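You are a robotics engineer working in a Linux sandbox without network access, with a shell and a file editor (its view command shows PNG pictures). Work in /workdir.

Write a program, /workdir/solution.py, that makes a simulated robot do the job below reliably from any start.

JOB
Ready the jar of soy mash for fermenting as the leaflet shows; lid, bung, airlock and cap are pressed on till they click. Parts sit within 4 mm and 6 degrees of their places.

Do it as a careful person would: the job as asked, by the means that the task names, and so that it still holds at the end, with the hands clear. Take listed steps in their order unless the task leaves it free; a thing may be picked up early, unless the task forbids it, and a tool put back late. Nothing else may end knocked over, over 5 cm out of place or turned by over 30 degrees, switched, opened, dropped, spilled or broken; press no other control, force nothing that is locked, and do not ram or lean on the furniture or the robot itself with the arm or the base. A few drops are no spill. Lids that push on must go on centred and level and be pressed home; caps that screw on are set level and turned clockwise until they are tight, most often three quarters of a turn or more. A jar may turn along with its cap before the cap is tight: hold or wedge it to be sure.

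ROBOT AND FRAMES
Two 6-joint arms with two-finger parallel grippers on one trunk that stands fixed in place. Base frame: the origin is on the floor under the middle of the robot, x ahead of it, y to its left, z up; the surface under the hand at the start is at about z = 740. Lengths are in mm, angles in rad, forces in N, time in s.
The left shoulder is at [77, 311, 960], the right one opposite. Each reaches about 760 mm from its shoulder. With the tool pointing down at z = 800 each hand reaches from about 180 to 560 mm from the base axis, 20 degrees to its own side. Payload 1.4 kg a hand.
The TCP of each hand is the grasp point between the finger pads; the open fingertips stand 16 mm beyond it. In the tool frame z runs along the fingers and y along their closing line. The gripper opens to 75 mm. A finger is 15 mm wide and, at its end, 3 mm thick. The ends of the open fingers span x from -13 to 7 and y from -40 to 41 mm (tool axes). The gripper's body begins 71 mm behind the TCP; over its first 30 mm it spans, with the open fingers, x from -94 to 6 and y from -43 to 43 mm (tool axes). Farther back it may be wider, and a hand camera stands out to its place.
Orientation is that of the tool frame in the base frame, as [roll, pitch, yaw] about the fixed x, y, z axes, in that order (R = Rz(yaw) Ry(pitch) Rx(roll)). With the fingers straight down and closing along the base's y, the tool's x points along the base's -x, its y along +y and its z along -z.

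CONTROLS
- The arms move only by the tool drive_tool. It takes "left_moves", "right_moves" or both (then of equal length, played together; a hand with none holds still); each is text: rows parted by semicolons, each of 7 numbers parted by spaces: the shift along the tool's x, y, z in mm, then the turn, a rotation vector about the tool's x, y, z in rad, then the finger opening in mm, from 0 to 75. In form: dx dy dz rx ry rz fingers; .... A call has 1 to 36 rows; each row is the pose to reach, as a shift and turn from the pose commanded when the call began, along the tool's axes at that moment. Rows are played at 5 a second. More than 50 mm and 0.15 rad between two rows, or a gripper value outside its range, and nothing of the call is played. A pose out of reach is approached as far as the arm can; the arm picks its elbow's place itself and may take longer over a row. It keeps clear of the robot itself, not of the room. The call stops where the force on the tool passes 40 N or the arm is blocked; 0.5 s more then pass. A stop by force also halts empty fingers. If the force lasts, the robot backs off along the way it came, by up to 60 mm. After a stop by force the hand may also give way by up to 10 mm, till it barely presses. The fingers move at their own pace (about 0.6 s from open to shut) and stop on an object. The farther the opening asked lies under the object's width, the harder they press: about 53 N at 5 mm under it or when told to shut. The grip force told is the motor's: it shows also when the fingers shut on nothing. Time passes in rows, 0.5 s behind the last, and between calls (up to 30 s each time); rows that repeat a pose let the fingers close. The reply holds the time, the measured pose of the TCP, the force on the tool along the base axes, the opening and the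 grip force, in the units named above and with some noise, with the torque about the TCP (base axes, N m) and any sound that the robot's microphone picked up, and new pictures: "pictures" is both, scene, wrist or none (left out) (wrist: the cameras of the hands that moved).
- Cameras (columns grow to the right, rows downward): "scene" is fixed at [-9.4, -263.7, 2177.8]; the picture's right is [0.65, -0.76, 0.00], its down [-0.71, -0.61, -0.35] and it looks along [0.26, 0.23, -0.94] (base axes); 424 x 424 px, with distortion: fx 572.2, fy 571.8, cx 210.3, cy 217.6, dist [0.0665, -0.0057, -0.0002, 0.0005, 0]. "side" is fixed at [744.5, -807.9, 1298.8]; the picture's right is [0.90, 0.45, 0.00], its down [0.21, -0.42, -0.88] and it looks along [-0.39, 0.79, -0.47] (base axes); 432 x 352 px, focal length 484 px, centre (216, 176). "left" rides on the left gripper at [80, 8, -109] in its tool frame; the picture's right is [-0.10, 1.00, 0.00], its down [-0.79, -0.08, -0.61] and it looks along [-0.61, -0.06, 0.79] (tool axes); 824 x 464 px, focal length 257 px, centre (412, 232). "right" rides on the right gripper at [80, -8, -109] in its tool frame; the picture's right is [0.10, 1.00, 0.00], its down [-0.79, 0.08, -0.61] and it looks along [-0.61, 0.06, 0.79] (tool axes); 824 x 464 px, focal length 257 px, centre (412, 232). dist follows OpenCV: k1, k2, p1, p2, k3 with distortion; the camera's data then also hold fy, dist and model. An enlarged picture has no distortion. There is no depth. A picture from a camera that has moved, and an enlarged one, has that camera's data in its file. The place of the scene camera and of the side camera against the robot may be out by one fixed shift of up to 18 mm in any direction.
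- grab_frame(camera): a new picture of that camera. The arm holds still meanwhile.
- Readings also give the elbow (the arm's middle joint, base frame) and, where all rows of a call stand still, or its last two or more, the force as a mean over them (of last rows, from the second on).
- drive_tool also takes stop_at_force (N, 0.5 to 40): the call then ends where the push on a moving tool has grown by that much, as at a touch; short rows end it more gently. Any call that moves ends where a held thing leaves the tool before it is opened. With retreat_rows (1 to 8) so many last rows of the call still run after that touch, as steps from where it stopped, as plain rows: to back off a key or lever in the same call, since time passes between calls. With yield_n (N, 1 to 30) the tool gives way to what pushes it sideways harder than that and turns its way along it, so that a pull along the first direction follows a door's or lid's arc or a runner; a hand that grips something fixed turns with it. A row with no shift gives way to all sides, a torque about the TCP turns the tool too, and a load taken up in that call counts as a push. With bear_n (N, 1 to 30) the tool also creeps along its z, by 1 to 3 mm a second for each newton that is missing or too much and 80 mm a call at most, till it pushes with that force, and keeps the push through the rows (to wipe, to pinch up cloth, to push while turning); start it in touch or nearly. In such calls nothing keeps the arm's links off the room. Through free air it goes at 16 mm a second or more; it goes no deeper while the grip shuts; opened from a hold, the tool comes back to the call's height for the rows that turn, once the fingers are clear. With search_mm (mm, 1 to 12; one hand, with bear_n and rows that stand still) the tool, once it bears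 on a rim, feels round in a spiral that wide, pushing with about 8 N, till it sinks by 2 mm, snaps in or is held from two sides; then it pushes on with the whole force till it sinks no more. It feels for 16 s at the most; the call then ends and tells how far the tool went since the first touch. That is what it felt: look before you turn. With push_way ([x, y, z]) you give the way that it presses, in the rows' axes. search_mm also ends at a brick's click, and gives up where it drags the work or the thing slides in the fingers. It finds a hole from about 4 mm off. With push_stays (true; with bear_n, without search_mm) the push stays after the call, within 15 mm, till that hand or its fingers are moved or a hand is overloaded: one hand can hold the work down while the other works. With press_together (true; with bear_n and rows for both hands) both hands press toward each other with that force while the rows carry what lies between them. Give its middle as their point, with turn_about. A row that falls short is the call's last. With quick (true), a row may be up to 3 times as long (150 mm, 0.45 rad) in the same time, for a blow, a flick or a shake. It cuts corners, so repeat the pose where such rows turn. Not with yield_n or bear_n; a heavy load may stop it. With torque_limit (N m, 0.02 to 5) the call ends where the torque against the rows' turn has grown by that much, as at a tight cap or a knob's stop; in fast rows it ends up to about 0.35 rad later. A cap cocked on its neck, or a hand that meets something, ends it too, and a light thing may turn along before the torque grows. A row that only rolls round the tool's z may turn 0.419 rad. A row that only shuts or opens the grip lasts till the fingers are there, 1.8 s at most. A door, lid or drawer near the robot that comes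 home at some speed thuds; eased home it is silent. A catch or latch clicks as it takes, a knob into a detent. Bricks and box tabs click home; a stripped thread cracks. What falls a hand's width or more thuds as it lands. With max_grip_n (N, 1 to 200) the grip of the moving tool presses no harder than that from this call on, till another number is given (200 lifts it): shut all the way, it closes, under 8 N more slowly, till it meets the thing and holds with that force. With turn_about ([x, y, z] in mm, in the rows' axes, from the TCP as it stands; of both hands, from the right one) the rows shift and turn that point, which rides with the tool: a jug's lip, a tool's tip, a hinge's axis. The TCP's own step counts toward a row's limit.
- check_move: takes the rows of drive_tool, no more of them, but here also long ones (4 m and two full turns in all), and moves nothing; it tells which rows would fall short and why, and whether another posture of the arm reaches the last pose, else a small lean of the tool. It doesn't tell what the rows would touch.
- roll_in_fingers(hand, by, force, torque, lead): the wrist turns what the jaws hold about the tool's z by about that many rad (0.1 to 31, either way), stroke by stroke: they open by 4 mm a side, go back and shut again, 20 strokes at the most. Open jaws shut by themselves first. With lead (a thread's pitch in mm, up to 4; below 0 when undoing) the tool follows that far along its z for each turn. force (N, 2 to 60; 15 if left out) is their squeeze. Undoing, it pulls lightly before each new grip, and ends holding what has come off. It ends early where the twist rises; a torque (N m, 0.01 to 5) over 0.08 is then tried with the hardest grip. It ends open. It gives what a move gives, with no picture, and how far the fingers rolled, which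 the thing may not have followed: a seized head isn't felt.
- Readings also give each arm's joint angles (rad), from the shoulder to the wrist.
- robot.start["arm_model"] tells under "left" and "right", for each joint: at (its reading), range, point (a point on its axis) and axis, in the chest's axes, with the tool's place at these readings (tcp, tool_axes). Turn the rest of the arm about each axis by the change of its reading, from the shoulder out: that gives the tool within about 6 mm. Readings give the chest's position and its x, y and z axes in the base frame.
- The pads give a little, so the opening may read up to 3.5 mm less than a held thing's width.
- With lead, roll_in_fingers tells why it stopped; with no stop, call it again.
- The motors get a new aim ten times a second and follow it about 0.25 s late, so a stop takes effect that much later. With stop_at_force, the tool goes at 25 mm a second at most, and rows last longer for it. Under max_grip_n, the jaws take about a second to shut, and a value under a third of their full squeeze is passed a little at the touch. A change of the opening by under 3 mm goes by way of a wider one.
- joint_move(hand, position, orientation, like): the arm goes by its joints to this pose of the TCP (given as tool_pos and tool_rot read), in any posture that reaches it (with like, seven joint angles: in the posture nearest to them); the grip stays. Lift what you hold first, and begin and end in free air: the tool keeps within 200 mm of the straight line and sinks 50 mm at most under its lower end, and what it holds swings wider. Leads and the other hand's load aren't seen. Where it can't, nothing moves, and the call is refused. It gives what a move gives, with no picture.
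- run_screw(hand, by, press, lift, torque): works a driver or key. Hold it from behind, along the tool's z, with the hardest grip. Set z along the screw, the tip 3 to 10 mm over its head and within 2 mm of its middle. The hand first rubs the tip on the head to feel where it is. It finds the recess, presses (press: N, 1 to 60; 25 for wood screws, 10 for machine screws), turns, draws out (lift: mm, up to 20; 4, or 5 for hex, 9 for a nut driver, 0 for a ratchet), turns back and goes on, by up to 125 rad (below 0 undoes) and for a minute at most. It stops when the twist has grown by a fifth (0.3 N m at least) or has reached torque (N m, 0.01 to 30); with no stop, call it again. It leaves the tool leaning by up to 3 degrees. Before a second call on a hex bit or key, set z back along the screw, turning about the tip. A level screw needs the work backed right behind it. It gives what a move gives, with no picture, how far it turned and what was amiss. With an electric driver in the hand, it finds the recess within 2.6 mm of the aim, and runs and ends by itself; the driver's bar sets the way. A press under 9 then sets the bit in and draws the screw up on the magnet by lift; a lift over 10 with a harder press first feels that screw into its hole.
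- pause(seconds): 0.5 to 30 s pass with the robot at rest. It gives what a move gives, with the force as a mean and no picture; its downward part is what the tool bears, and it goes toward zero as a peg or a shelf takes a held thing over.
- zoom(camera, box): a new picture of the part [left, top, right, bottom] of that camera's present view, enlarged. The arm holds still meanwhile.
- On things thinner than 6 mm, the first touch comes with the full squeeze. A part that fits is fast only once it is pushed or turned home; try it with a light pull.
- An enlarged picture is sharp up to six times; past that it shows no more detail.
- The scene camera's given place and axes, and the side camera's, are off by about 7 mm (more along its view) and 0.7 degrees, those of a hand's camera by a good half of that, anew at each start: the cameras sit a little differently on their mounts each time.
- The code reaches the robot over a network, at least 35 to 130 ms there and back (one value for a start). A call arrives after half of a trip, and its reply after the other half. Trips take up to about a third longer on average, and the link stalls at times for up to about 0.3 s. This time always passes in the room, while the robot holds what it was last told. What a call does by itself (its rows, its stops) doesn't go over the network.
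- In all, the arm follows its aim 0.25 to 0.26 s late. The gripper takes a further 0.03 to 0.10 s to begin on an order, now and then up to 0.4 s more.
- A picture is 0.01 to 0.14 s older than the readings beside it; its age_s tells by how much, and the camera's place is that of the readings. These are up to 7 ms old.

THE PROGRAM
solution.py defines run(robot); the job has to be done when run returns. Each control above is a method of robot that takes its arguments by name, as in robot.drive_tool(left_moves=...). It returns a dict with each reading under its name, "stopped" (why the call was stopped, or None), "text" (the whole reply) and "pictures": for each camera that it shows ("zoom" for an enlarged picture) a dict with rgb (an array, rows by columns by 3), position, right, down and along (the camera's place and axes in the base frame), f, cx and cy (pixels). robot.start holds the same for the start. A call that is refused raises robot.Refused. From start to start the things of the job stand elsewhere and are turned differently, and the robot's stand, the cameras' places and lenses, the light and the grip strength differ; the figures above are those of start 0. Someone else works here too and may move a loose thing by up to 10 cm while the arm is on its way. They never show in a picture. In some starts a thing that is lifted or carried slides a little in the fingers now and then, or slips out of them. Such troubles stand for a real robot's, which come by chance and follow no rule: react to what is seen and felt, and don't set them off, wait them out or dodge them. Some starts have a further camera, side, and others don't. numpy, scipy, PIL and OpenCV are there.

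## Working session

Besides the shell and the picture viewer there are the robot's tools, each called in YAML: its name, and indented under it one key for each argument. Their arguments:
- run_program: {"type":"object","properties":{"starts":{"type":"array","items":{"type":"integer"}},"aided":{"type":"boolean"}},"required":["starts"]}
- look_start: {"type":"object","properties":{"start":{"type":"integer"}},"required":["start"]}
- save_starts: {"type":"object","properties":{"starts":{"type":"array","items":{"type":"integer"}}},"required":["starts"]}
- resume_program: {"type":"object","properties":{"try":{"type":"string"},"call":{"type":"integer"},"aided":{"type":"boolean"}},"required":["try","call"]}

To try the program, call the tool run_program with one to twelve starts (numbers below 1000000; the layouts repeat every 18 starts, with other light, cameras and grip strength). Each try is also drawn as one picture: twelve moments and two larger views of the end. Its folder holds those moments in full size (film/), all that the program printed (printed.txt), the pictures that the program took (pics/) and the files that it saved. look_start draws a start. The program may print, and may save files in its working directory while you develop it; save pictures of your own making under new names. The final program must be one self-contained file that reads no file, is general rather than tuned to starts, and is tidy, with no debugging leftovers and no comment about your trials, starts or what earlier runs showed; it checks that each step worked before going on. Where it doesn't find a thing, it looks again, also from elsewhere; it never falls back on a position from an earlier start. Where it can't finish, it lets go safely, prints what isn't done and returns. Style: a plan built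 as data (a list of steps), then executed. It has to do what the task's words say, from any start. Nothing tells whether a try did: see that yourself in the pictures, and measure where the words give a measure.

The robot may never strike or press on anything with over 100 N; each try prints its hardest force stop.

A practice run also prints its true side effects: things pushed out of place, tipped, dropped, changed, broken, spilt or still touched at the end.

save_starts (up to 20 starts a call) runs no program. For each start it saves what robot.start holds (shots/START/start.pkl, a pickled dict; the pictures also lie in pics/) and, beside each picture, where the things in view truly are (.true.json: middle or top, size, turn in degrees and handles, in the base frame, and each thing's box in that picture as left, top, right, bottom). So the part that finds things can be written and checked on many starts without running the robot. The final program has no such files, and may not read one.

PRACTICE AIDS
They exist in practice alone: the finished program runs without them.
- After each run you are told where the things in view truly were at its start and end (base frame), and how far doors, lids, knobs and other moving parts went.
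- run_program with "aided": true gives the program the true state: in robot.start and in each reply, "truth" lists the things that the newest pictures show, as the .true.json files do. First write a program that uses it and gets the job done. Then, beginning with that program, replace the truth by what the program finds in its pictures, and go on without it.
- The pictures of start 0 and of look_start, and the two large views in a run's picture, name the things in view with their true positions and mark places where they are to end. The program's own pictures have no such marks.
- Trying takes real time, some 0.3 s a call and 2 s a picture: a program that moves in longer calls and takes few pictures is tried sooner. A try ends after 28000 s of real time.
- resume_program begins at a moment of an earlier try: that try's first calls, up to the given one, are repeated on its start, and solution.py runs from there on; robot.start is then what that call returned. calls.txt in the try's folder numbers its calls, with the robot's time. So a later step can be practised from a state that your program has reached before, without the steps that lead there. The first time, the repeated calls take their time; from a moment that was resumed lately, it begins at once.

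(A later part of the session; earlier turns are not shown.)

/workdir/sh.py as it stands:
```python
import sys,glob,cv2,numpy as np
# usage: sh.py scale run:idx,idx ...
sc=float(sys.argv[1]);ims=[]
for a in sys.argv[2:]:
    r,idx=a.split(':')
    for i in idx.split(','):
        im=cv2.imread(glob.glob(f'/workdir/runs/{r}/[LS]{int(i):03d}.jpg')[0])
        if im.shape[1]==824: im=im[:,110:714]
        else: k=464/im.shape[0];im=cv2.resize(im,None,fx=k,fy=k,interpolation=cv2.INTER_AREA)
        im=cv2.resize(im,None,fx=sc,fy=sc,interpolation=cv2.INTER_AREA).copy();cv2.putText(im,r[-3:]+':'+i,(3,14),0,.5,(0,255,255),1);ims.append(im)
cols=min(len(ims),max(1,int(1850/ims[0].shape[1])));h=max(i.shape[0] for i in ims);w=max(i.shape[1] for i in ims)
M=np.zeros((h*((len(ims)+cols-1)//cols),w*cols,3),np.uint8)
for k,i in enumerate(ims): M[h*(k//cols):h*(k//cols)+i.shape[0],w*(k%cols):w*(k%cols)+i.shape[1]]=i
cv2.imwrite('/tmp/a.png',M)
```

```bash
cd /workdir && cat src/50_arm.py; cat hooks.py; cat sum.sh
```

```text
# ---------------------------------------------------------------------------------- arms

GRIP_POINT = np.array([1.0, 0.0, 10.0])
FINGERTIP = np.array([6.0, 0.0, 16.0])
PALM = Shape(tube(0, 65, 0, 200))
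PALM_SEAT = Pose([-44, 0, -271])
CAMERA_HOUSING = Shape(tube(0, 22, 0, 28))
CAMERA_HOUSING_SEAT = Pose([85, 0, -131])
TRUNK = [(Box(326, 960, 236), Pose([0, 0, TABLE]))] + [
    (Shape(tube(0, 64, 0, 270)), Pose([x, y, TABLE])) for x, y in ((60, 300), (0, 0), (60, -300))]
WRIST_MOTOR = np.vstack([radius * heading(all_round(8)) + height * UP for radius, height in ((38, 0), (38, 28), (38, 56), (15, 56))])
ARM_THICKNESS = 112


def hand_cloud(opening):
    """Points all over a hand, in the tool's frame."""
    sections = [Fingers(opening).section(side, back) for side in (1, -1) for back in (0, 4, 8, 13, 19, 26, 35, 46, 60, 78)]
    fingers = [np.linspace(corners[:2], corners[2:], int(np.ptp(corners[:, 0]) / 9) + 2).reshape(-1, 3) for corners in sections]
    heels = [(x, side * (opening / 2 + y), z) for x, z in ((-66, -42), (-80, -46), (-96, -49), (-96, -60))
             for side in (1, -1) for y in (0, 12)]
    palm = itertools.product(np.linspace(-94, 8, 6), np.linspace(-58, 58, 7), (-71, -103, -135))
    camera = itertools.product((25, 48, 71, 99), (-20, 0, 20), (-103, -131))
    wrist = itertools.product((-80, -8), (-40, 0, 40), (-170, -220, -270))
    return np.vstack([*fingers, *heels, *palm, *camera, *wrist])


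HAND_SWEEP = np.vstack([hand_cloud(opening) for opening in (0, 38, 75)])
HAND = Cloud(HAND_SWEEP)


def hand_screens(tool):
    return [(PALM, tool * PALM_SEAT), (CAMERA_HOUSING, tool * CAMERA_HOUSING_SEAT)]


class Ear:
    """Counts the catches that were heard to take and not to pop loose since, and notes what was heard lately."""

    def __init__(self):
        self.latches, self.clicked, self.popped = 0, False, False

    def hear(self, text):
        clicks, pops = text.count("snap") + text.count("click"), text.count("pop")
        self.latches += clicks - pops
        self.clicked |= clicks > 0
        self.popped |= pops > 0


class Arm:
    """Moves one arm to true tool poses, making up for its calibration and its joints' friction."""

    STIFFNESS = np.array([80, 80, 80, 10, 10, 10]) * 1000.0
    FRICTION = np.array([4.5, 14, 10, 9, 7, 6]) * 1e-3
    LEVERS = np.array([500, 450, 400, 300, 250, 200])
    SHOULDER = np.eye(6)[1]

    def __init__(self, robot, side, ear):
        self.robot, self.side, self.ear, self.partner = robot, side, ear, None
        self.rig = ArmRig(robot.start, side)
        self.chain = self.rig.chain
        self.ways = np.ones(6)
        self.kicks = np.tile(1.4 * self.FRICTION, (2, 1))
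        self.opening = 75.0
        self.load = self.load_seat = self.hold = None
        self.misses = 0  # how often the cameras have failed to make out the load
        self.outward = 1 if side == "left" else -1
        self.parking = Pose([280, 450 * self.outward, 990], tool_rotation(0, 0))
        self.offside = Pose([170, 560 * self.outward, 990], tool_rotation(35 * self.outward * DEGREE, 0))
        self.meeting = Pose([310, 35 * self.outward, 980], tool_rotation(-90 * self.outward * DEGREE, 85 * DEGREE))
        self.lookouts = [Pose([x, y * self.outward, 940], tool_rotation(azimuth * self.outward * DEGREE, pitch * DEGREE))
                         for x, y, azimuth, pitch in ((420, 330, 0, 12), (340, 260, 15, 30), (420, 170, -35, 28))]
        self.read(robot.start)
        self.command, self.adrift = self.reading, True

    def anchor(self):
        """Commands the very pose that was last read, so that the rows to come have a known origin."""
        angles = Rotation.from_matrix(self.reading.rotation).as_euler("xyz")
        with contextlib.suppress(self.robot.Refused):
            reply = self.robot.joint_move(hand=self.side, position=self.reading.position.tolist(),
                                          orientation=angles.tolist(), like=np.insert(self.joints, 2, 0).tolist())
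            self.command, self.adrift = self.reading, False
            self.read(reply)

    def read(self, reply):
        rotation = Rotation.from_euler("xyz", reply[self.side + "_tool_rot"]).as_matrix()
        self.reading = Pose(reply[self.side + "_tool_pos"], rotation)
        coarse = np.array(reply[self.side + "_joint angles"])[Chain.JOINTS]
        self.joints = self.chain.inverse(self.reading, coarse)
        self.width = reply[self.side + "_gripper_width"]
        self.force = np.array(reply[self.side + "_wrist_force"])
        self.ear.hear(reply["text"])

    @property
    def true_joints(self):
        return self.rig.true_joints(self.joints, self.ways)

    @property
    def posture(self):
        return self.joints.copy(), self.ways.copy()

    @property
    def tool(self):
        return self.chain.forward(self.true_joints)[0]

    @property
    def cloud(self):
        """Points on the hand and its load, in the tool's frame."""
        if self.load is None:
            return hand_cloud(self.opening)
        return np.vstack([hand_cloud(self.width), self.load_seat.outward(self.load.shape.skin)])

    def elbow_room(self, joints, links):
        """The room that the arm would have at some joint angles, beside the links of the other."""
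        return length(self.chain.links(joints)[:, None] - links).min() - ARM_THICKNESS

    def bearing(self, joints, point, force):
        """By how much the soft joints must be aimed past their places for a point of the tool to exert a force."""
        return force @ self.chain.forward(joints, point)[1][:3] / self.STIFFNESS

    def send(self, aims, **options):
        """Plays the motors' aims, one a row, with the load's weight made up for and long steps divided."""
        if self.load:
            aims = [aim + self.bearing(aim, self.load_seat.at(self.load.shape.middle), self.load.weight * UP) for aim in aims]
        poses, commands = [], [self.chain.forward(aim.clip(self.chain.low + 0.01, self.chain.high - 0.01))[0] for aim in aims]
        for before, after in zip([self.command] + commands, commands):
            step = before.step_to(after)
            count = int(max(length(step[:3]) / 48, length(step[3:]) / 0.14)) + 1
            poses += [before.toward(after, i / count) for i in range(1, count)] + [after]
        for first in range(0, len(poses), 36):
            batch = poses[first:first + 36]
            steps = [self.command.inverse() * pose for pose in batch]
            rows = [np.r_[step.position, turn_vector(step.rotation), self.opening] for step in steps]
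            text = "; ".join(" ".join(f"{number:.5f}" for number in row) for row in rows)
            try:
                reply = self.robot.drive_tool(**{self.side + "_moves": text}, **options)
            except self.robot.Refused as refusal:
                raise Setback(f"the {self.side} arm refused a move: {refusal}") from refusal
            self.read(reply)
            if reply["stopped"] or "out of reach" in reply["text"]:
                for arm in self, self.partner:  # a stop leaves both commanded to where they are
                    arm.command, arm.adrift = arm.reading, True
                raise Setback(f"the {self.side} arm did not get there ({reply['stopped'] or 'out of reach'})")
            self.command = batch[-1]

    def follow(self, path):
        """Leads the joints through true angles, each aimed past its goal by its friction while it moves."""
        last, aims, lead = self.true_joints, [], np.zeros(6)
        for joints in path:
            moving = abs(joints - last) > 3e-3
            self.ways = np.where(moving, np.sign(joints - last), self.ways)
            last, lead = np.where(moving, joints, last), np.where(moving, self.ways * self.FRICTION, lead)
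            aims.append(self.rig.read_joints(joints, self.ways) + lead)
        self.send(aims + [aims[-1], aims[-1] - lead])

    def reach(self, goal):
        """The true joint angles for a tool pose, or None if it lies beyond comfortable reach."""
        joints = self.chain.solve(goal)
        return joints if joints is not None and self.chain.spare(joints - self.rig.values[:6]).min() > 0.08 else None

    def nearest(self, goal, joints):
        """The true joint angles, within the limits, that come nearest to a tool pose."""
        zeros = self.rig.values[:6]
        return self.chain.inverse(goal, joints, self.chain.low + zeros + 0.04, self.chain.high + zeros - 0.04)

    def travel(self, stations):
        """Goes through some sets of joint angles, easing in and out of each."""
        if self.adrift:
            self.anchor()
        path = []
        for start, end in zip([self.true_joints] + stations, stations):
            shares = np.linspace(0, 1, int(length((end - start) * self.LEVERS) / 25) + 3)[1:]
            path += [start + (end - start) * share ** 2 * (3 - 2 * share) for share in shares]
        self.follow(path)

    def glide(self, goal, pace=8.0):
        """Goes to a pose along a straight line."""
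        tool, joints, path = self.tool, self.true_joints, []
        distance = length(tool.step_to(goal) * [1, 1, 1, 200, 200, 200])
        for share in np.linspace(0, 1, int(distance / pace) + 2)[1:]:
            joints = self.nearest(tool.toward(goal, share), joints)
            path.append(joints)
        self.follow(path)

    def settle(self, goal, point, tolerance=0.4):
        """Brings a point of the tool onto its goal, sideways exactly. Shoulder and wrist alone make the last steps."""
        aim, fine = self.joints.copy(), [1, 3, 4]
        for _ in range(12):
            tool, jacobian = self.chain.forward(self.true_joints, point)
            miss, step = (tool * Pose(point)).step_to(goal * Pose(point)), np.zeros(6)
            if miss[2] < -13:
                raise Setback(f"something holds up the {self.side} hand")
            if length(miss[:2]) > 5 or length(miss[3:5]) > 1.8 * DEGREE:
                step = np.linalg.solve(jacobian, miss + [0, 0, 2, 0, 0, 0])
                aim = self.joints + step
            elif length(miss[:2]) > tolerance or not -3 < miss[2] < 2:
                step[fine] = np.linalg.lstsq(jacobian[:3, fine], miss[:3], rcond=0.05)[0]
                step *= abs(step) * length(jacobian[:3].T) > [0, 2, 0, 0.6 * tolerance, 0.6 * tolerance, 0]
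                aim[fine] = (self.joints + step)[fine]
            if not step.any():
                return
            self.kick(aim, step)

    def kick(self, aim, step):
        """Moves sticking joints by a small step to their aim, with a short pulse whose size is learnt."""
        before, which = self.joints, ((step > 0).astype(int), np.arange(6))
        self.send([aim + np.sign(step) * self.kicks[which], aim, aim])
        gone = self.joints - before
        self.ways = np.where(abs(gone) > 4e-3, np.sign(gone), self.ways)
        short = np.clip((step - gone) * np.sign(step), -0.005, 0.005)
        self.kicks[which] = np.clip(self.kicks[which] + short, 0, 3 * self.FRICTION)

    def dip(self, depth):
        """Lowers the fingertips by the shoulder alone, while the other joints stick."""
        rate = -self.chain.forward(self.true_joints, FINGERTIP)[1][2] @ self.SHOULDER
        step = self.SHOULDER * (depth / rate + self.FRICTION)
        self.ways[self.SHOULDER > 0] = 1
        self.send([self.joints + step * share for share in np.linspace(0, 1, int(depth / 2) + 4)[1:]])

    def press(self, force):
        """Bears straight down with the fingertips, led by the shoulder, with a force that swells and fades."""
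        push, slip = self.bearing(self.true_joints, FINGERTIP, -force * UP), self.SHOULDER * self.FRICTION
        swell = [self.joints + push * share + slip for share in np.linspace(0, 1.25, 11).clip(max=1)]
        fade = [self.joints + push * share - slip for share in np.linspace(0.8, -0.2, 6).clip(0)]
        self.send(swell + fade + [self.joints])

    def comes_loose(self):
        """Lifts the load a little, which is a light pull if it is fast, and tells whether it came along."""
        start = self.tool
        self.glide(start.moved(16 * UP), 4)
        return self.tool.position[2] > start.position[2] + 6

    def set_fingers(self, opening, rows=2, **options):
        self.opening = float(np.clip(opening, 0, 75))
        self.send([self.joints] * rows, **options)

    def grips(self, site):
        """Shuts the fingers with full force and tells whether they have something as wide as a site between them."""
        self.set_fingers(0, max_grip_n=200)
        return max(site.width - 5, 0.8) < self.width < site.width + 2
"""dev harness: tracing, overlays, checkpoints"""
import os,sys,pickle,time,traceback,re,functools
os.environ['OMP_NUM_THREADS']='1'
import numpy as np,cv2
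import main
from main import *
from ld import draw,TH,rough
np.set_printoptions(precision=1,suppress=True,linewidth=200)
cv2.setNumThreads(1)
class S: calls=0;truth={};t=0;pic=0;f=None;bench=None;views=[];t0=time.time();limit=1e9
def say(*a):
    if S.f is None: S.f=open('trace.txt','w')
    print('[%d %.0f]'%(S.calls,S.t),*a,file=S.f,flush=True)
class Tap:
    def __init__(s,robot,start=None): s._r=robot;s.start=start or robot.start;s.Refused=robot.Refused;s.note(robot.start)
    def note(s,r):
        S.t=r.get('time_s',S.t)
        if r.get('truth'): S.truth=r['truth']
    def __getattr__(s,n):
        f=getattr(s._r,n)
        def g(**k):
            try: r=f(**k)
            except s.Refused as e: say('REFUSED',n,e);raise
            S.calls+=1;s.note(r);S.last=r
            ex=[l for l in r['text'].split('\n') if l.strip() and not re.match(r'\s*(time_s|left_|right_|chest|\(|picture|zoom)',l)]
            if r['stopped'] or (ex and n!='zoom' and any(w in r['text'] for w in('sound','click','thud','heard','short'))): say('CALL',n,r['stopped'],[e for e in ex if 'joints allow' not in e])
            return r
        return g
NAME={v:k for k,v in TH.items()};NAME[WEIGHTS[1]]='stoneware weight'
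def truth_err(thing,pose):
    T=[t for t in S.truth if t['name']==NAME.get(thing)]
    if not T: return ''
    c=lambda t:(rough(t).at(thing.shape.height/2) if thing is JAR else np.array(t['centre']))
    t=min(T,key=lambda t:length(c(t)-pose.at(thing.shape.height/2)))
    return 'vsTruth %s tilt %.1f/%.1f'%(pose.at(thing.shape.height/2)-c(t),pose.tilt/DEGREE,t['tilt'])
def wrap(owner,name,after=None,before=None):
    f=getattr(owner,name)
    @functools.wraps(f)
    def g(*a,**k):
        if before: before(*a,**k)
        r=f(*a,**k)
        if after: after(r,*a,**k)
        return r
    setattr(owner,name,g)
FITS=[]
def note_fit(m,bench,view,thing,guess): FITS.append((view,thing,guess,m,list(view.screens)))
for _n in 'sight','sight_loose':
    def _mk(f):
        def g(bench,view,thing):
            guess=bench.marks[thing].pose;m=f(bench,view,thing);note_fit(m,bench,view,thing,guess);return m
        return g
    setattr(Bench,_n,_mk(getattr(Bench,_n)))
def after_photo(v,*a): S.view=v;S.rgb=v.rgb
wrap(Bench,'photograph',after_photo)
def after_look(found,bench,arm,wanted=(),*a,**k):
    v=S.view;v.rgb=S.rgb;img=v.rgb.copy();S.pic+=1;nm={t.shape:t for t in bench.marks};out=[]
    for view,t,guess,m,scr in FITS:
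        view.screens=scr
        if t in found: draw(view,[(t.shape,bench.marks[t].pose)],img,sp=7)
        elif t in wanted: draw(view,[(t.shape,guess)],img,col=(0,0,255),sp=7)
        out.append('%s%s q%.2f'%('' if t in found else '!',t.name[-7:],m.quality)+(' d%s'%(bench.marks[t].pose.position-guess.position) if t in wanted else ''))
    cv2.imwrite('L%03d.jpg'%S.pic,cv2.cvtColor(img[::-1,::-1],cv2.COLOR_RGB2BGR),[1,88])
    pickle.dump([dict(pic=dict(rgb=cv2.imencode('.png',v.rgb)[1],f=v.focal,c=v.centre),pose=v.pose)]+[dict(name=t.name,guess=g,match=m,screens=[(nm[b].name if b in nm else b if isinstance(b,Fingers) else 'PALM' if b is PALM else 'GLASS' if b is GLASS else 'CAM',p) for b,p in scr]) for _,t,g,m,scr in FITS],open('L%03d.pkl'%S.pic,'wb'))
    v.rgb=None
    say('look L%03d'%S.pic,arm.side[0],'; '.join(out));FITS.clear()
    for t in wanted:
        if t in found and S.last.get('truth') and arm.side==S.worker: say('      ',t.name[-7:],truth_err(t,bench.marks[t].pose))
S.worker=''
wrap(Bench,'look',after_look,lambda *a,**k:FITS.clear())
def desc(t): z=t.axis;return '%s az%.0f p%.0f'%(t.position.round(),np.arctan2(z[1],z[0])/DEGREE,np.arccos(np.clip(-z[2],-1,1))/DEGREE)
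def after_plan(T,bench,step,*a,**k): S.worker=T.arm.side;say('plan',step.part.name,T.arm.side,'final' if T.final else 'STAGE','c%.1f h%.0f ph%.0f'%(T.cost,T.hold.site.height,T.hold.pitch/DEGREE),desc(T.pick),'->',desc(T.place))
wrap(main,'plan_transfer',after_plan)
wrap(Arm,'set_fingers',lambda r,arm,o,*a,**k:say("fingers %.0f -> %.1f ff%s"%(o,arm.width,getattr(S,"last",{}).get(arm.side+"_finger_force")),'tool',arm.tool.position,'F',arm.force))
def before_press(arm,*a): S.z=arm.tool.position
wrap(Arm,'press',lambda r,arm,f,*a:say('press',f,'moved',arm.tool.position-S.z,'F',arm.force,'clicked',arm.ear.clicked),before_press)
def before_settle(*a,**k): S.c0=S.calls
KF=[]
def before_kick(arm,aim,step): S.kj=arm.joints.copy();S.kk=arm.kicks.copy()
def after_kick(r,arm,aim,step):
    if not KF: KF.append(open('kicks.txt','w'))
    print(S.calls,arm.side[0],arm.load.name[-6:].strip() if arm.load else '-',*(step*1e3).round(1),'|',*((arm.joints-S.kj)*1e3).round(1),'|',*(S.kk[(step>0).astype(int),np.arange(6)]*1e3).round(1),file=KF[0],flush=True)
wrap(Arm,'kick',after_kick,before_kick)
wrap(Arm,'comes_loose',lambda r,arm:say('comes_loose',r,arm.tool.position-S.z),lambda arm:before_press(arm,0))
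wrap(Arm,'settle',lambda r,arm,goal,point=np.zeros(3),*a,**k:say('settle n=%d'%(S.calls-S.c0),(arm.tool*Pose(point)).step_to(goal*Pose(point))*[1,1,1,57,57,57]),before_settle)
def rel(bench,step,h): return misfit(over_base(bench,step,h),bench.pose(step.part))*[1,1,1,57,57,57]
wrap(main,'watch',lambda r,bench,arm,step,*a,**k:say('   held-vs-entry',rel(bench,step,step.entry)[:5]))
wrap(main,'lower',lambda r,bench,arm,step:say('lower',r,'vs seat',rel(bench,step,step.seat)[:5],'F',arm.force))
wrap(main,'check',lambda r,bench,arm,step,*a:say('CHECK',step.part.name,a,r,rel(bench,step,step.seat)[:5] if step.part in bench.marks else 'unseen'))
wrap(Arm,'dip',lambda r,arm,d,*a:say('dip %.1f'%d,'moved',arm.tool.position-S.z,'F',arm.force),before_press)
def after_survey(r,bench,survey):
    v=survey.view;img=v.rgb.copy();scr=v.screens;v.screens=[];draw(v,[(t.shape,bench.pose(t)) for t in bench.marks],img);S.pic+=1;v.screens=scr
    cv2.imwrite('S%03d.jpg'%S.pic,cv2.cvtColor(img,cv2.COLOR_RGB2BGR),[1,85]);pickle.dump(dict(rgb=cv2.imencode('.png',v.rgb)[1],f=v.focal,c=v.centre,pose=v.pose,truth=S.truth,done=len(bench.done),marks={t.name:bench.pose(t) for t in bench.marks}),open('S%03d.pkl'%S.pic,'wb'))
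    say('survey S%03d'%S.pic,'missing',[t.name for t in bench.SEARCH_ORDER+[JAR,SLEEVE] if t not in bench.marks])
wrap(Bench,'search',after_survey)
wrap(main,'pull_apart',lambda r,b,h:say('pull_apart',r,h.tool.position,h.partner.tool.position))
wrap(Bench,'take_back',lambda r,b:say('REWIND',len(b.done)))
wrap(Bench,'jar_in_place',lambda r,b:say('jar_in_place',r))
def after_cal(r,bench):
    S.truth=bench.robot.start.get('truth',[])
    for t,m in bench.marks.items():
        if t in NAME: say('   ',t.name[-8:],truth_err(t,m.pose))
wrap(Bench,'calibrate',after_cal)
_init=Setback.__init__
def sb(self,*a):
    say('SETBACK',*a);Exception.__init__(self,*a)
    if time.time()-S.t0>S.limit: raise KeyboardInterrupt
Setback.__init__=sb
SHARED={id(o):n for n,o in [*vars(main).items(),*[('WEIGHTS[%d]'%i,w) for i,w in enumerate(WEIGHTS)],*[('PLAN[%d]'%i,w) for i,w in enumerate(PLAN)]] if isinstance(o,(Thing,Shape,Step))}
SHARED.update({id(eval(n).shape):n+'.shape' for n in list(SHARED.values()) if isinstance(eval(n),Thing)})
class P(pickle.Pickler):
    def persistent_id(s,o):
        if isinstance(o,Tap): return 'ROBOT'
        if isinstance(o,np.ndarray) and o.ndim>=2 and o.size>100000: return 'np.zeros((2,2,3))'
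        return SHARED.get(id(o))
def checkpoint(bench,plan):
    n=len(bench.done);step=plan[n];say('=== STEP',n,step.part.name,'real %.0f cpu %.0f'%(time.time()-S.t0,time.process_time()))
    if not os.path.exists('ck%d.pkl'%n):
        with open('ck%d.pkl'%n,'wb') as f: pickle.dump((S.calls,S.pic,bench.robot.start),f);P(f).dump(bench)
    if n>=S.stop: raise KeyboardInterrupt
wrap(main,'advance',before=checkpoint)
def restore(path,robot):
    with open(path,'rb') as f:
        S.calls,S.pic,start=pickle.load(f);ROBOT=Tap(robot,start)
        class U(pickle.Unpickler):
            def persistent_load(s,n): return ROBOT if n=='ROBOT' else eval(n)
        b=U(f).load()
        for a in b.arms: a.rig.chain=a.chain=Chain(start,a.side)
        b.suspects=[];b.arms[0].partner,b.arms[1].partner=b.arms[::-1]
        for a in b.arms: a.offside=Pose([170,560*a.outward,990],tool_rotation(35*a.outward*DEGREE,0));a.misses=0;a.lookouts=[Pose([x,y*a.outward,940],tool_rotation(az*a.outward*DEGREE,p*DEGREE)) for x,y,az,p in ((420,330,0,12),(340,260,15,30),(420,170,-35,28))]
        if not hasattr(b,'ear'):
            b.ear=Ear();b.ear.latches=sum(a.latches for a in b.arms)
        for a in b.arms: a.ear=b.ear;a.meeting=Arm(ROBOT,a.side,Ear()).meeting
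        b.adjust()
        return b
def verdict(robot):
    T=robot.grab_frame(camera='scene')['truth'];J=[t for t in T if t['name']=='mash jar'][0];c=rough(J).position[:2];sl=c+79.2*heading(J['yaw']*DEGREE)[:2]
    say('VERDICT',' '.join('%s %.1f/%.0f/%.0f'%(t['name'][-5:],length(np.array(t['centre'][:2])-(sl if 'therm' in t['name'] else c)),t['centre'][2],t['tilt']) for t in T if t['name'] in TH and t is not J))
def go(robot,resume=None,stop=99,limit=2400):
    S.stop=stop;S.limit=limit
    try:
        if resume:
            b=restore(resume,robot);carry_out(b,PLAN);report(b,persist(b,finish))
        else: main.run(Tap(robot))
    except KeyboardInterrupt: pass
    except Exception: say(traceback.format_exc());print(traceback.format_exc()[-300:])
    try: verdict(robot)
    except Exception as e: say('no verdict',e)
    say('END real %.0f cpu %.0f'%(time.time()-S.t0,time.process_time()))
#!/bin/bash
for r in /workdir/runs/$1_*; do echo "${r##*/}: $(awk '/=== STEP/{s=$5} /SETBACK|pop|thud|CHECK.*False|lower False|Traceback|REFUSED|STAGE/{x=$0; sub(/^\[[0-9 ]*\] /,"",x); printf "%s %s] %s | ",s,$1,substr(x,1,58)}' $r/trace.txt)"; grep VERDICT $r/trace.txt | sed -E 's/.*VERDICT/   /' | cut -c1-${2:-62}; done
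```

```bash
cd /workdir && grep -n "NO_MATCH =" -B12 -A12 src/20_vision.py; grep -n "def find_resting" -A32 src/*.py | cut -d- -f3- ; grep -n "L07[0-9]\|float" runs/078_start247/trace.txt | head -30 | cut -c1-220
```

```text
197-        return offsets[best], clarity[best]
198-
199-
200-@dataclass
201-class Match:
202-    """A body's pose as one picture shows it, its covariance (shift, turn), and the share of its edges that agree."""
203-
204-    pose: Pose
205-    covariance: np.ndarray
206-    quality: float
207-
208-
209:NO_MATCH = Match(Pose(np.zeros(3)), np.eye(6), 0.0)
210-
211-
212-def best_of(matches):
213-    return max(matches, key=lambda match: match.quality)
214-
215-
216-def misfit(pose, other):
217-    """The shift and the swing of the axis that lead from one pose of a part to another."""
218-    return np.r_[other.position - pose.position, swing(pose.axis, other.axis)]
219-
220-
221-def fit_edges(view, shape, start, depth, tilt):
src/20_vision.py:342:def find_resting(view, shape, place, tilts, floor):
    """The matches for a body that lies near a place, turned any way, at one of some tilts or leaning on something."""
    axes = tilted_axes([*tilts, *[12, 24] * (0 in tilts)], 2 * shape.size)
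    results = slide_outlines(view, shape, [resting(shape, place, axis, floor) for axis in axes], 25)
    place = set_down(view, shape, most_promising(results, 1)[0], floor).at(shape.bulk)
    results += slide_outlines(view, shape, [resting(shape, place, axis, floor) for axis in axes], 12)
    matches = [fit_edges(view, shape, pose, 8, 0.1) for pose in most_promising(results, 12)]
    best = best_of(matches).pose
    matches += find_shape(view, shape, Pose.along(best.at(2 * shape.bulk), -best.axis), 6, 6, 0.1)
    return [NO_MATCH] + [match for match in matches if abs(np.subtract(match.pose.tilt / DEGREE, tilts)).min() < 32]


def find_fingertips(view, tool, opening):
    """Where in the tool's frame the camera must be, to see both dark fingertips where its picture has them."""
    points, normals = [], []
    for side in 1, -1:
        tip, back = (tool.outward(Fingers(opening).section(side, back)) for back in (0, 9))
        for start, end in itertools.pairwise([back[2], tip[2], tip[0], tip[1], back[1]]):
            points += list(np.linspace(start, end, 7)[1:-1])
            normals += [side * unit(view.project(end)[0] - view.project(start)[0])[::-1] * [1, -1]] * 5
    shift, normals = np.zeros(3), np.array(normals) / view.grain(tool.position)
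    for pace in 1.0, 0.25:
        shifts = shift + pace * np.array(list(itertools.product(range(-12, 13), repeat=3)))
        pixels = view.project(np.array(points) - shifts[:, None])[0]
        outside, inside = (view.sample(pixels + way * (pace + 0.2) * normals).mean(2) + 20 for way in (1, -1))
        shift = shifts[np.sqrt(np.log(outside / inside).clip(0, 0.8)).sum(1).argmax()]
    return tool.inward(view.pose.position + shift)
6:[32 48] look L005 r jar q0.85; lid q0.84; ng ring q0.82; g plate q0.82; mometer q0.76; airlock q0.86; sleeve q0.88; gh post q0.92; cap q0.90; float q0.89
8:[38 59] look L007 r jar q0.76; lid q0.84; airlock q0.85; sleeve q0.80; gh post q0.93; cap q0.89; bung q0.88; float q0.84; ow post q0.77
16:[39 65]     float vsTruth [13.   0.2  0. ] tilt 0.0/0.0
180:[195 336] look L050 l jar q0.73 d[ 0.9 -0.3  0.2]; lid q0.80 d[-0.3 -0.3  0. ]; ng ring q0.81; g plate q0.77; mometer q0.88;  weight q0.83; cap q0.89; float q0.85; !ow post q0.50
202:[217 363] look L056 l jar q0.69 d[ 0.2 -0.1  0.1]; lid q0.83 d[ 0.  -0.1  0.2]; mometer q0.92; gh post q0.78; cap q0.89; float q0.71
222:[243 419] look L059 l lid q0.89 d[ 0.1 -0.4 -0.1]; bung q0.71 d[-0.1 -0.5 -0.1]; mometer q0.87; gh post q0.94; cap q0.92; float q0.89
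228:[249 427] look L061 l lid q0.77 d[ 0.  -0.2 -0. ]; bung q0.77 d[-0.  -0.3 -0.1]; mometer q0.87; gh post q0.95; cap q0.91; float q0.72
239:[257 437] look L063 l lid q0.72 d[-0.1  0.  -0.1]; bung q0.65 d[-0.  -0.1 -0.1]; mometer q0.88; gh post q0.96; float q0.70
257:[290 498] look L066 l airlock q0.95 d[ 0.7  0.7 -0.5]; bung q0.87 d[ 0.   0.2 -0.3]; lid q0.78; mometer q0.90; gh post q0.91; float q0.89; ow post q0.79
263:[294 502] look L068 l airlock q0.86 d[ 0.2  0.4 -0.3]; bung q0.80 d[ 0.1  0.2 -0.4]; gh post q0.93; float q0.71; ow post q0.78
274:[302 514] look L070 l airlock q0.74 d[-0.  -0.  -0.5]; bung q0.73 d[-0.  -0.  -0.1]; gh post q0.96; float q0.93; ow post q0.75
276:[304 522] look L071 r airlock q0.83 d[-0.   0.  -0.1]; bung q0.76 d[-0.   0.1  0. ]
286:[315 545] === STEP 7 float real 485 cpu 67
287:[315 545] plan float right final c2.5 h25 ph50 [ 502. -294.  782.] az-2 p50 -> [549.  62. 962.] az36 p50
288:[318 555] look L072 r float q0.91 d[ 66.1 -11.    4.9]; mometer q0.94; gh post q0.74; ow post q0.77
289:[318 555]        float vsTruth [ 78.4 -12.    4.7] tilt 2.0/0.0
290:[318 555] plan float right final c3.1 h25 ph48 [ 569. -306.  787.] az6 p46 -> [550.  62. 963.] az36 p48
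291:[320 561] look L073 r float q0.93 d[-24.6   1.    7.7]; gh post q0.87; ow post q0.74
292:[320 561]        float vsTruth [ 53.6 -11.1  12.4] tilt 1.3/0.0
293:[320 561] plan float right final c3.0 h25 ph50 [ 545. -301.  795.] az-31 p49 -> [549.  62. 962.] az36 p50
294:[322 567] look L074 r float q0.93 d[ 0.3 -0.  -0.1]; gh post q0.57
295:[322 567]        float vsTruth [ 53.9 -11.1  12.3] tilt 1.0/0.0
301:[331 584] SETBACK the float is stuck
304:[350 605] === STEP 7 float real 551 cpu 81
305:[350 605] plan float right final c3.3 h25 ph48 [ 498. -300.  782.] az59 p48 -> [550.  62. 963.] az36 p48
306:[352 620] look L076 r float q0.95 d[ 0.  -0.2 -0.2]; mometer q0.98; gh post q0.81; cap q0.97; ow post q0.80
307:[352 620]        float vsTruth [11.5 -1.  -0.2] tilt 0.1/0.0
311:[364 652] look L077 r airlock q0.92 d[0.2 0.3 0.2]; float q0.94 d[ 0.6 -0.4 -2.3]; bung q0.77
313:[364 652]        float vsTruth [11.8  1.   1.1] tilt 0.9/1.0
314:[365 652] look L078 l airlock q0.77 d[-0.1 -0.4 -0.1]; float q0.94 d[-0.4 -0.6 -0.5]; mometer q0.91; gh post q0.95; cap q0.84; bung q0.76; ow post q0.84
```

```bash
cd /workdir && awk '/=== STEP 8/,/=== STEP 9/' runs/078_start247/trace.txt | cut -c1-190 | head -90; python3 sh.py 1 078_start247:72 >/dev/null
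```

```text
[381 673] === STEP 8 cap real 628 cpu 93
[381 673] plan cap right final c3.1 h12 ph48 [ 435. -132.  768.] az20 p48 -> [550.  62. 950.] az36 p48
[384 687] look L085 r cap q0.96 d[-0.   0.7  0.3]; sleeve q0.90
[384 687]        cap vsTruth [10.9  0.6 -0.2] tilt 0.0/0.0
[387 694] settle n=1 [ 0.9  0.5  1.1  0.2 -0.3  0.2]
[388 696] fingers 0 -> 40.2 ff52.9 tool [ 433.5 -131.7  767.7] F [-0.5 -0.4 -0.1]
[389 698] comes_loose True [ 0.4 -0.1 16.2]
[394 713] look L086 r airlock q0.87 d[0.1 0.1 0.1]; cap q0.97 d[ 1.7  0.9 -0.6]; bung q0.76; float q0.80
[394 713]        airlock vsTruth [11.1 -0.2 -0.6] tilt 0.0/0.0
[394 713]        cap vsTruth [12.4  1.3 -0.3] tilt 0.2/0.0
[395 713] look L087 l airlock q0.69 d[-0.3 -0.3 -0. ]; cap q0.94 d[-1.6 -1.4  0.7]; mometer q0.87; gh post q0.96; bung q0.81; !float q0.54; ow post q0.79
[395 713]    held-vs-entry [ 1.1  0.5 25.  -0.1 -0.1]
[408 732] settle n=11 [ 0.1  0.4  0.7  0.5 -0.2  0. ]
[409 732] look L088 r airlock q0.90 d[0.1 0.1 0.1]; cap q0.94 d[0.7 0.2 0. ]; bung q0.76; float q0.60
[409 732]        airlock vsTruth [10.9 -0.4 -0.5] tilt 0.0/0.0
[409 732]        cap vsTruth [11.4 -0.7 -0.2] tilt 0.3/0.0
[410 732] look L089 l airlock q0.73 d[-0.  -0.1 -0.1]; cap q0.94 d[-0.2 -0.2  0.2]; mometer q0.87; gh post q0.95; bung q0.77; !float q0.53; ow post q0.74
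[410 732]    held-vs-entry [ 0.4 -0.4  3.5 -0.5  0.2]
[411 736] dip 8.0 moved [-0.5  0.1 -8.8] F [-0.9 -1.2  1.2]
[411 736] lower True vs seat [-0.4 -0.5  4.6 -1.1  0.9] F [-0.9 -1.2  1.2]
[412 737] fingers 60 -> 60.2 ff0.0 tool [547.8  60.9 947.9] F [0.2 0.1 0.3]
[414 740] fingers 75 -> 75.0 ff0.0 tool [546.9  60.9 975.5] F [-0.3 -0.8  0.6]
[415 740] look L090 r airlock q0.96 d[-0.   0.   0.1]; cap q0.95 d[ 1.   1.1 -1.1]; bung q0.76
[415 740]        cap vsTruth [11.8  0.5 -0.8] tilt 0.2/0.0
[415 740]        airlock vsTruth [10.8 -0.5 -0.5] tilt 0.1/0.0
[416 740] look L091 l airlock q0.93 d[-0.   0.  -0.1]; cap q0.97 d[-0.6 -0.5  0.4]; mometer q0.91; gh post q0.95; bung q0.79; ow post q0.74
[416 740] CHECK cap (5.5,) True [0.4 0.6 1.1 0.1 0.1]
[418 750] look L092 r airlock q0.94 d[-0.   0.1 -0. ]; cap q0.86 d[ 0.  0. -0.]; float q0.64
[418 750]        cap vsTruth [11.2  0.1 -0.5] tilt 0.2/0.0
[418 750]        airlock vsTruth [10.8 -0.4 -0.6] tilt 0.1/0.0
[419 753] fingers 0 -> 0.0 ff41.1 tool [547.9  60.  968.6] F [-0.6 -1.2 -0.3]
[420 755] settle n=0 [ 0.8 -0.7 -0.1 -0.   0.   0.1]
[423 758] settle n=2 [ 0.5 -0.7 -1.9  0.  -0.   0.3]
[424 760] dip 7.1 moved [-0.2  0.8 -5.7] F [-2.4 -1.3  1.7]
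[425 764] press 2.5 moved [0.1 0.9 0.3] F [-2.5 -1.1 -0.8] clicked False
[426 769] press 4 moved [ 1.5 -0.7  0.4] F [ 0.   0.4 -1.1] clicked False
[427 773] press 6 moved [ 0.1  0.4 -0.4] F [-0.2  0.3  0.6] clicked False
[428 777] CALL drive_tool None ['heard: pop']
[428 777] press 9 moved [-0.   1.1  0. ] F [ 2.3  1.9 -1.5] clicked False
[430 780] fingers 75 -> 74.8 ff0.1 tool [546.1  57.7 965.4] F [ 0.  -1.   0.1]
[430 780] plan cap left final c1.3 h12 ph42 [550.  68. 947.] az-23 p42 -> [549.  68. 951.] az-24 p42
[434 799] look L093 l cap q0.77 d[-0.  -0.1 -0. ]
[434 799]        cap vsTruth [11.2 -0.   0.5] tilt 0.2/0.0
[438 806] settle n=2 [-0.9 -0.1 -0.5  0.3  0.5  0. ]
[439 808] fingers 0 -> 40.5 ff53.0 tool [550.8  68.6 947.5] F [ 0.  -0.2  0.1]
[440 810] comes_loose True [-0.6  0.5 12.8]
[444 821] look L094 l airlock q0.85 d[0.1 0.3 0.1]; cap q0.96 d[ 2.1 -1.5  0.2]; bung q0.73; float q0.86
[444 821]        airlock vsTruth [10.9 -0.1 -0.5] tilt 0.0/0.0
[444 821]        cap vsTruth [12.7 -0.8 -0.7] tilt 0.4/1.0
[445 821] look L095 r airlock q0.86 d[ 0.2 -0.1 -0. ]; cap q0.97 d[-1.5  0.9  0.5]; bung q0.84; float q0.85
[445 821]    held-vs-entry [-1.  -0.7 21.3  0.3  0.4]
[448 828] settle n=1 [-0.1  0.3 -0.8 -0.3  0.1 -0.1]
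[449 828] look L096 l airlock q0.85 d[-0.2  0.1  0.1]; cap q0.94 d[ 0.3  0.  -0.9]; bung q0.68; float q0.80
[449 828]        airlock vsTruth [10.9 -0.1 -0.5] tilt 0.0/0.0
[449 828]        cap vsTruth [11.5 -0.5  0.3] tilt 0.3/0.0
[450 828] look L097 r airlock q0.90 d[ 0.2 -0.1 -0. ]; cap q0.94 d[-0.6  0.4  0.1]; bung q0.84; float q0.84
[450 828]    held-vs-entry [-0.2  0.1  3.9  0.3 -0. ]
[451 832] dip 8.0 moved [ 0.  -0.3 -8.5] F [-1.7 -0.1  1.1]
[451 832] lower True vs seat [-0.5 -0.1  5.4  0.6  0.8] F [-1.7 -0.1  1.1]
[452 833] fingers 60 -> 60.4 ff0.1 tool [550.5  68.8 952.4] F [1.1 0.1 0.6]
[454 836] fingers 75 -> 74.7 ff0.0 tool [549.6  68.1 979.9] F [-0.5 -0.9 -0.3]
[455 836] look L098 l airlock q0.92 d[-0.1 -0.   0. ]; cap q0.84 d[ 1.  -0.3 -1.3]; bung q0.70
[455 836]        cap vsTruth [12.2 -0.5  0. ] tilt 0.3/0.0
[455 836]        airlock vsTruth [11.1 -0.2 -0.5] tilt 0.1/0.0
[456 836] look L099 r airlock q0.96 d[0. 0. 0.]; cap q0.96 d[-0.6  0.4  0.4]; bung q0.82
[456 836] CHECK cap (5.5,) True [0.4 0.1 0.9 0.1 0.3]
[458 846] look L100 l airlock q0.94 d[ 0.1 -0.  -0.1]; cap q0.72 d[ 0.1 -0.  -0.1]; bung q0.95; float q0.61
[458 846]        cap vsTruth [11.7 -0.2  0.4] tilt 0.3/0.0
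[458 846]        airlock vsTruth [11.2 -0.2 -0.6] tilt 0.1/0.0
[459 848] fingers 0 -> 0.0 ff41.2 tool [546.8  71.2 965.4] F [-0.3 -0.1  0.9]
[462 852] settle n=2 [-0.1 -0.8  1.  -0.1 -0.1 -0.1]
[463 854] settle n=0 [-0.6 -0.3  0.8  0.   0.  -0. ]
[464 855] dip 4.2 moved [ 0.3 -0.  -3. ] F [ 1.2 -1.   0.5]
[465 859] CALL drive_tool None ['heard: snap']
[465 859] press 2.5 moved [0.6 0.  1.6] F [-0.5  0.   0.3] clicked True
[466 864] press 4 moved [-0.3 -0.8 -1.5] F [-1.2  0.2  1.7] clicked True
[467 868] press 6 moved [0.6 0.9 0.1] F [ 1.5 -0.2  0.1] clicked True
[468 872] press 9 moved [ 0.9  0.  -0.3] F [ 0.1  0.1 -0.4] clicked True
[470 875] fingers 75 -> 74.7 ff0.0 tool [544.5  73.  967.8] F [ 0.  -0.6  0.5]
[470 875] === STEP 9 thermometer real 856 cpu 119
```

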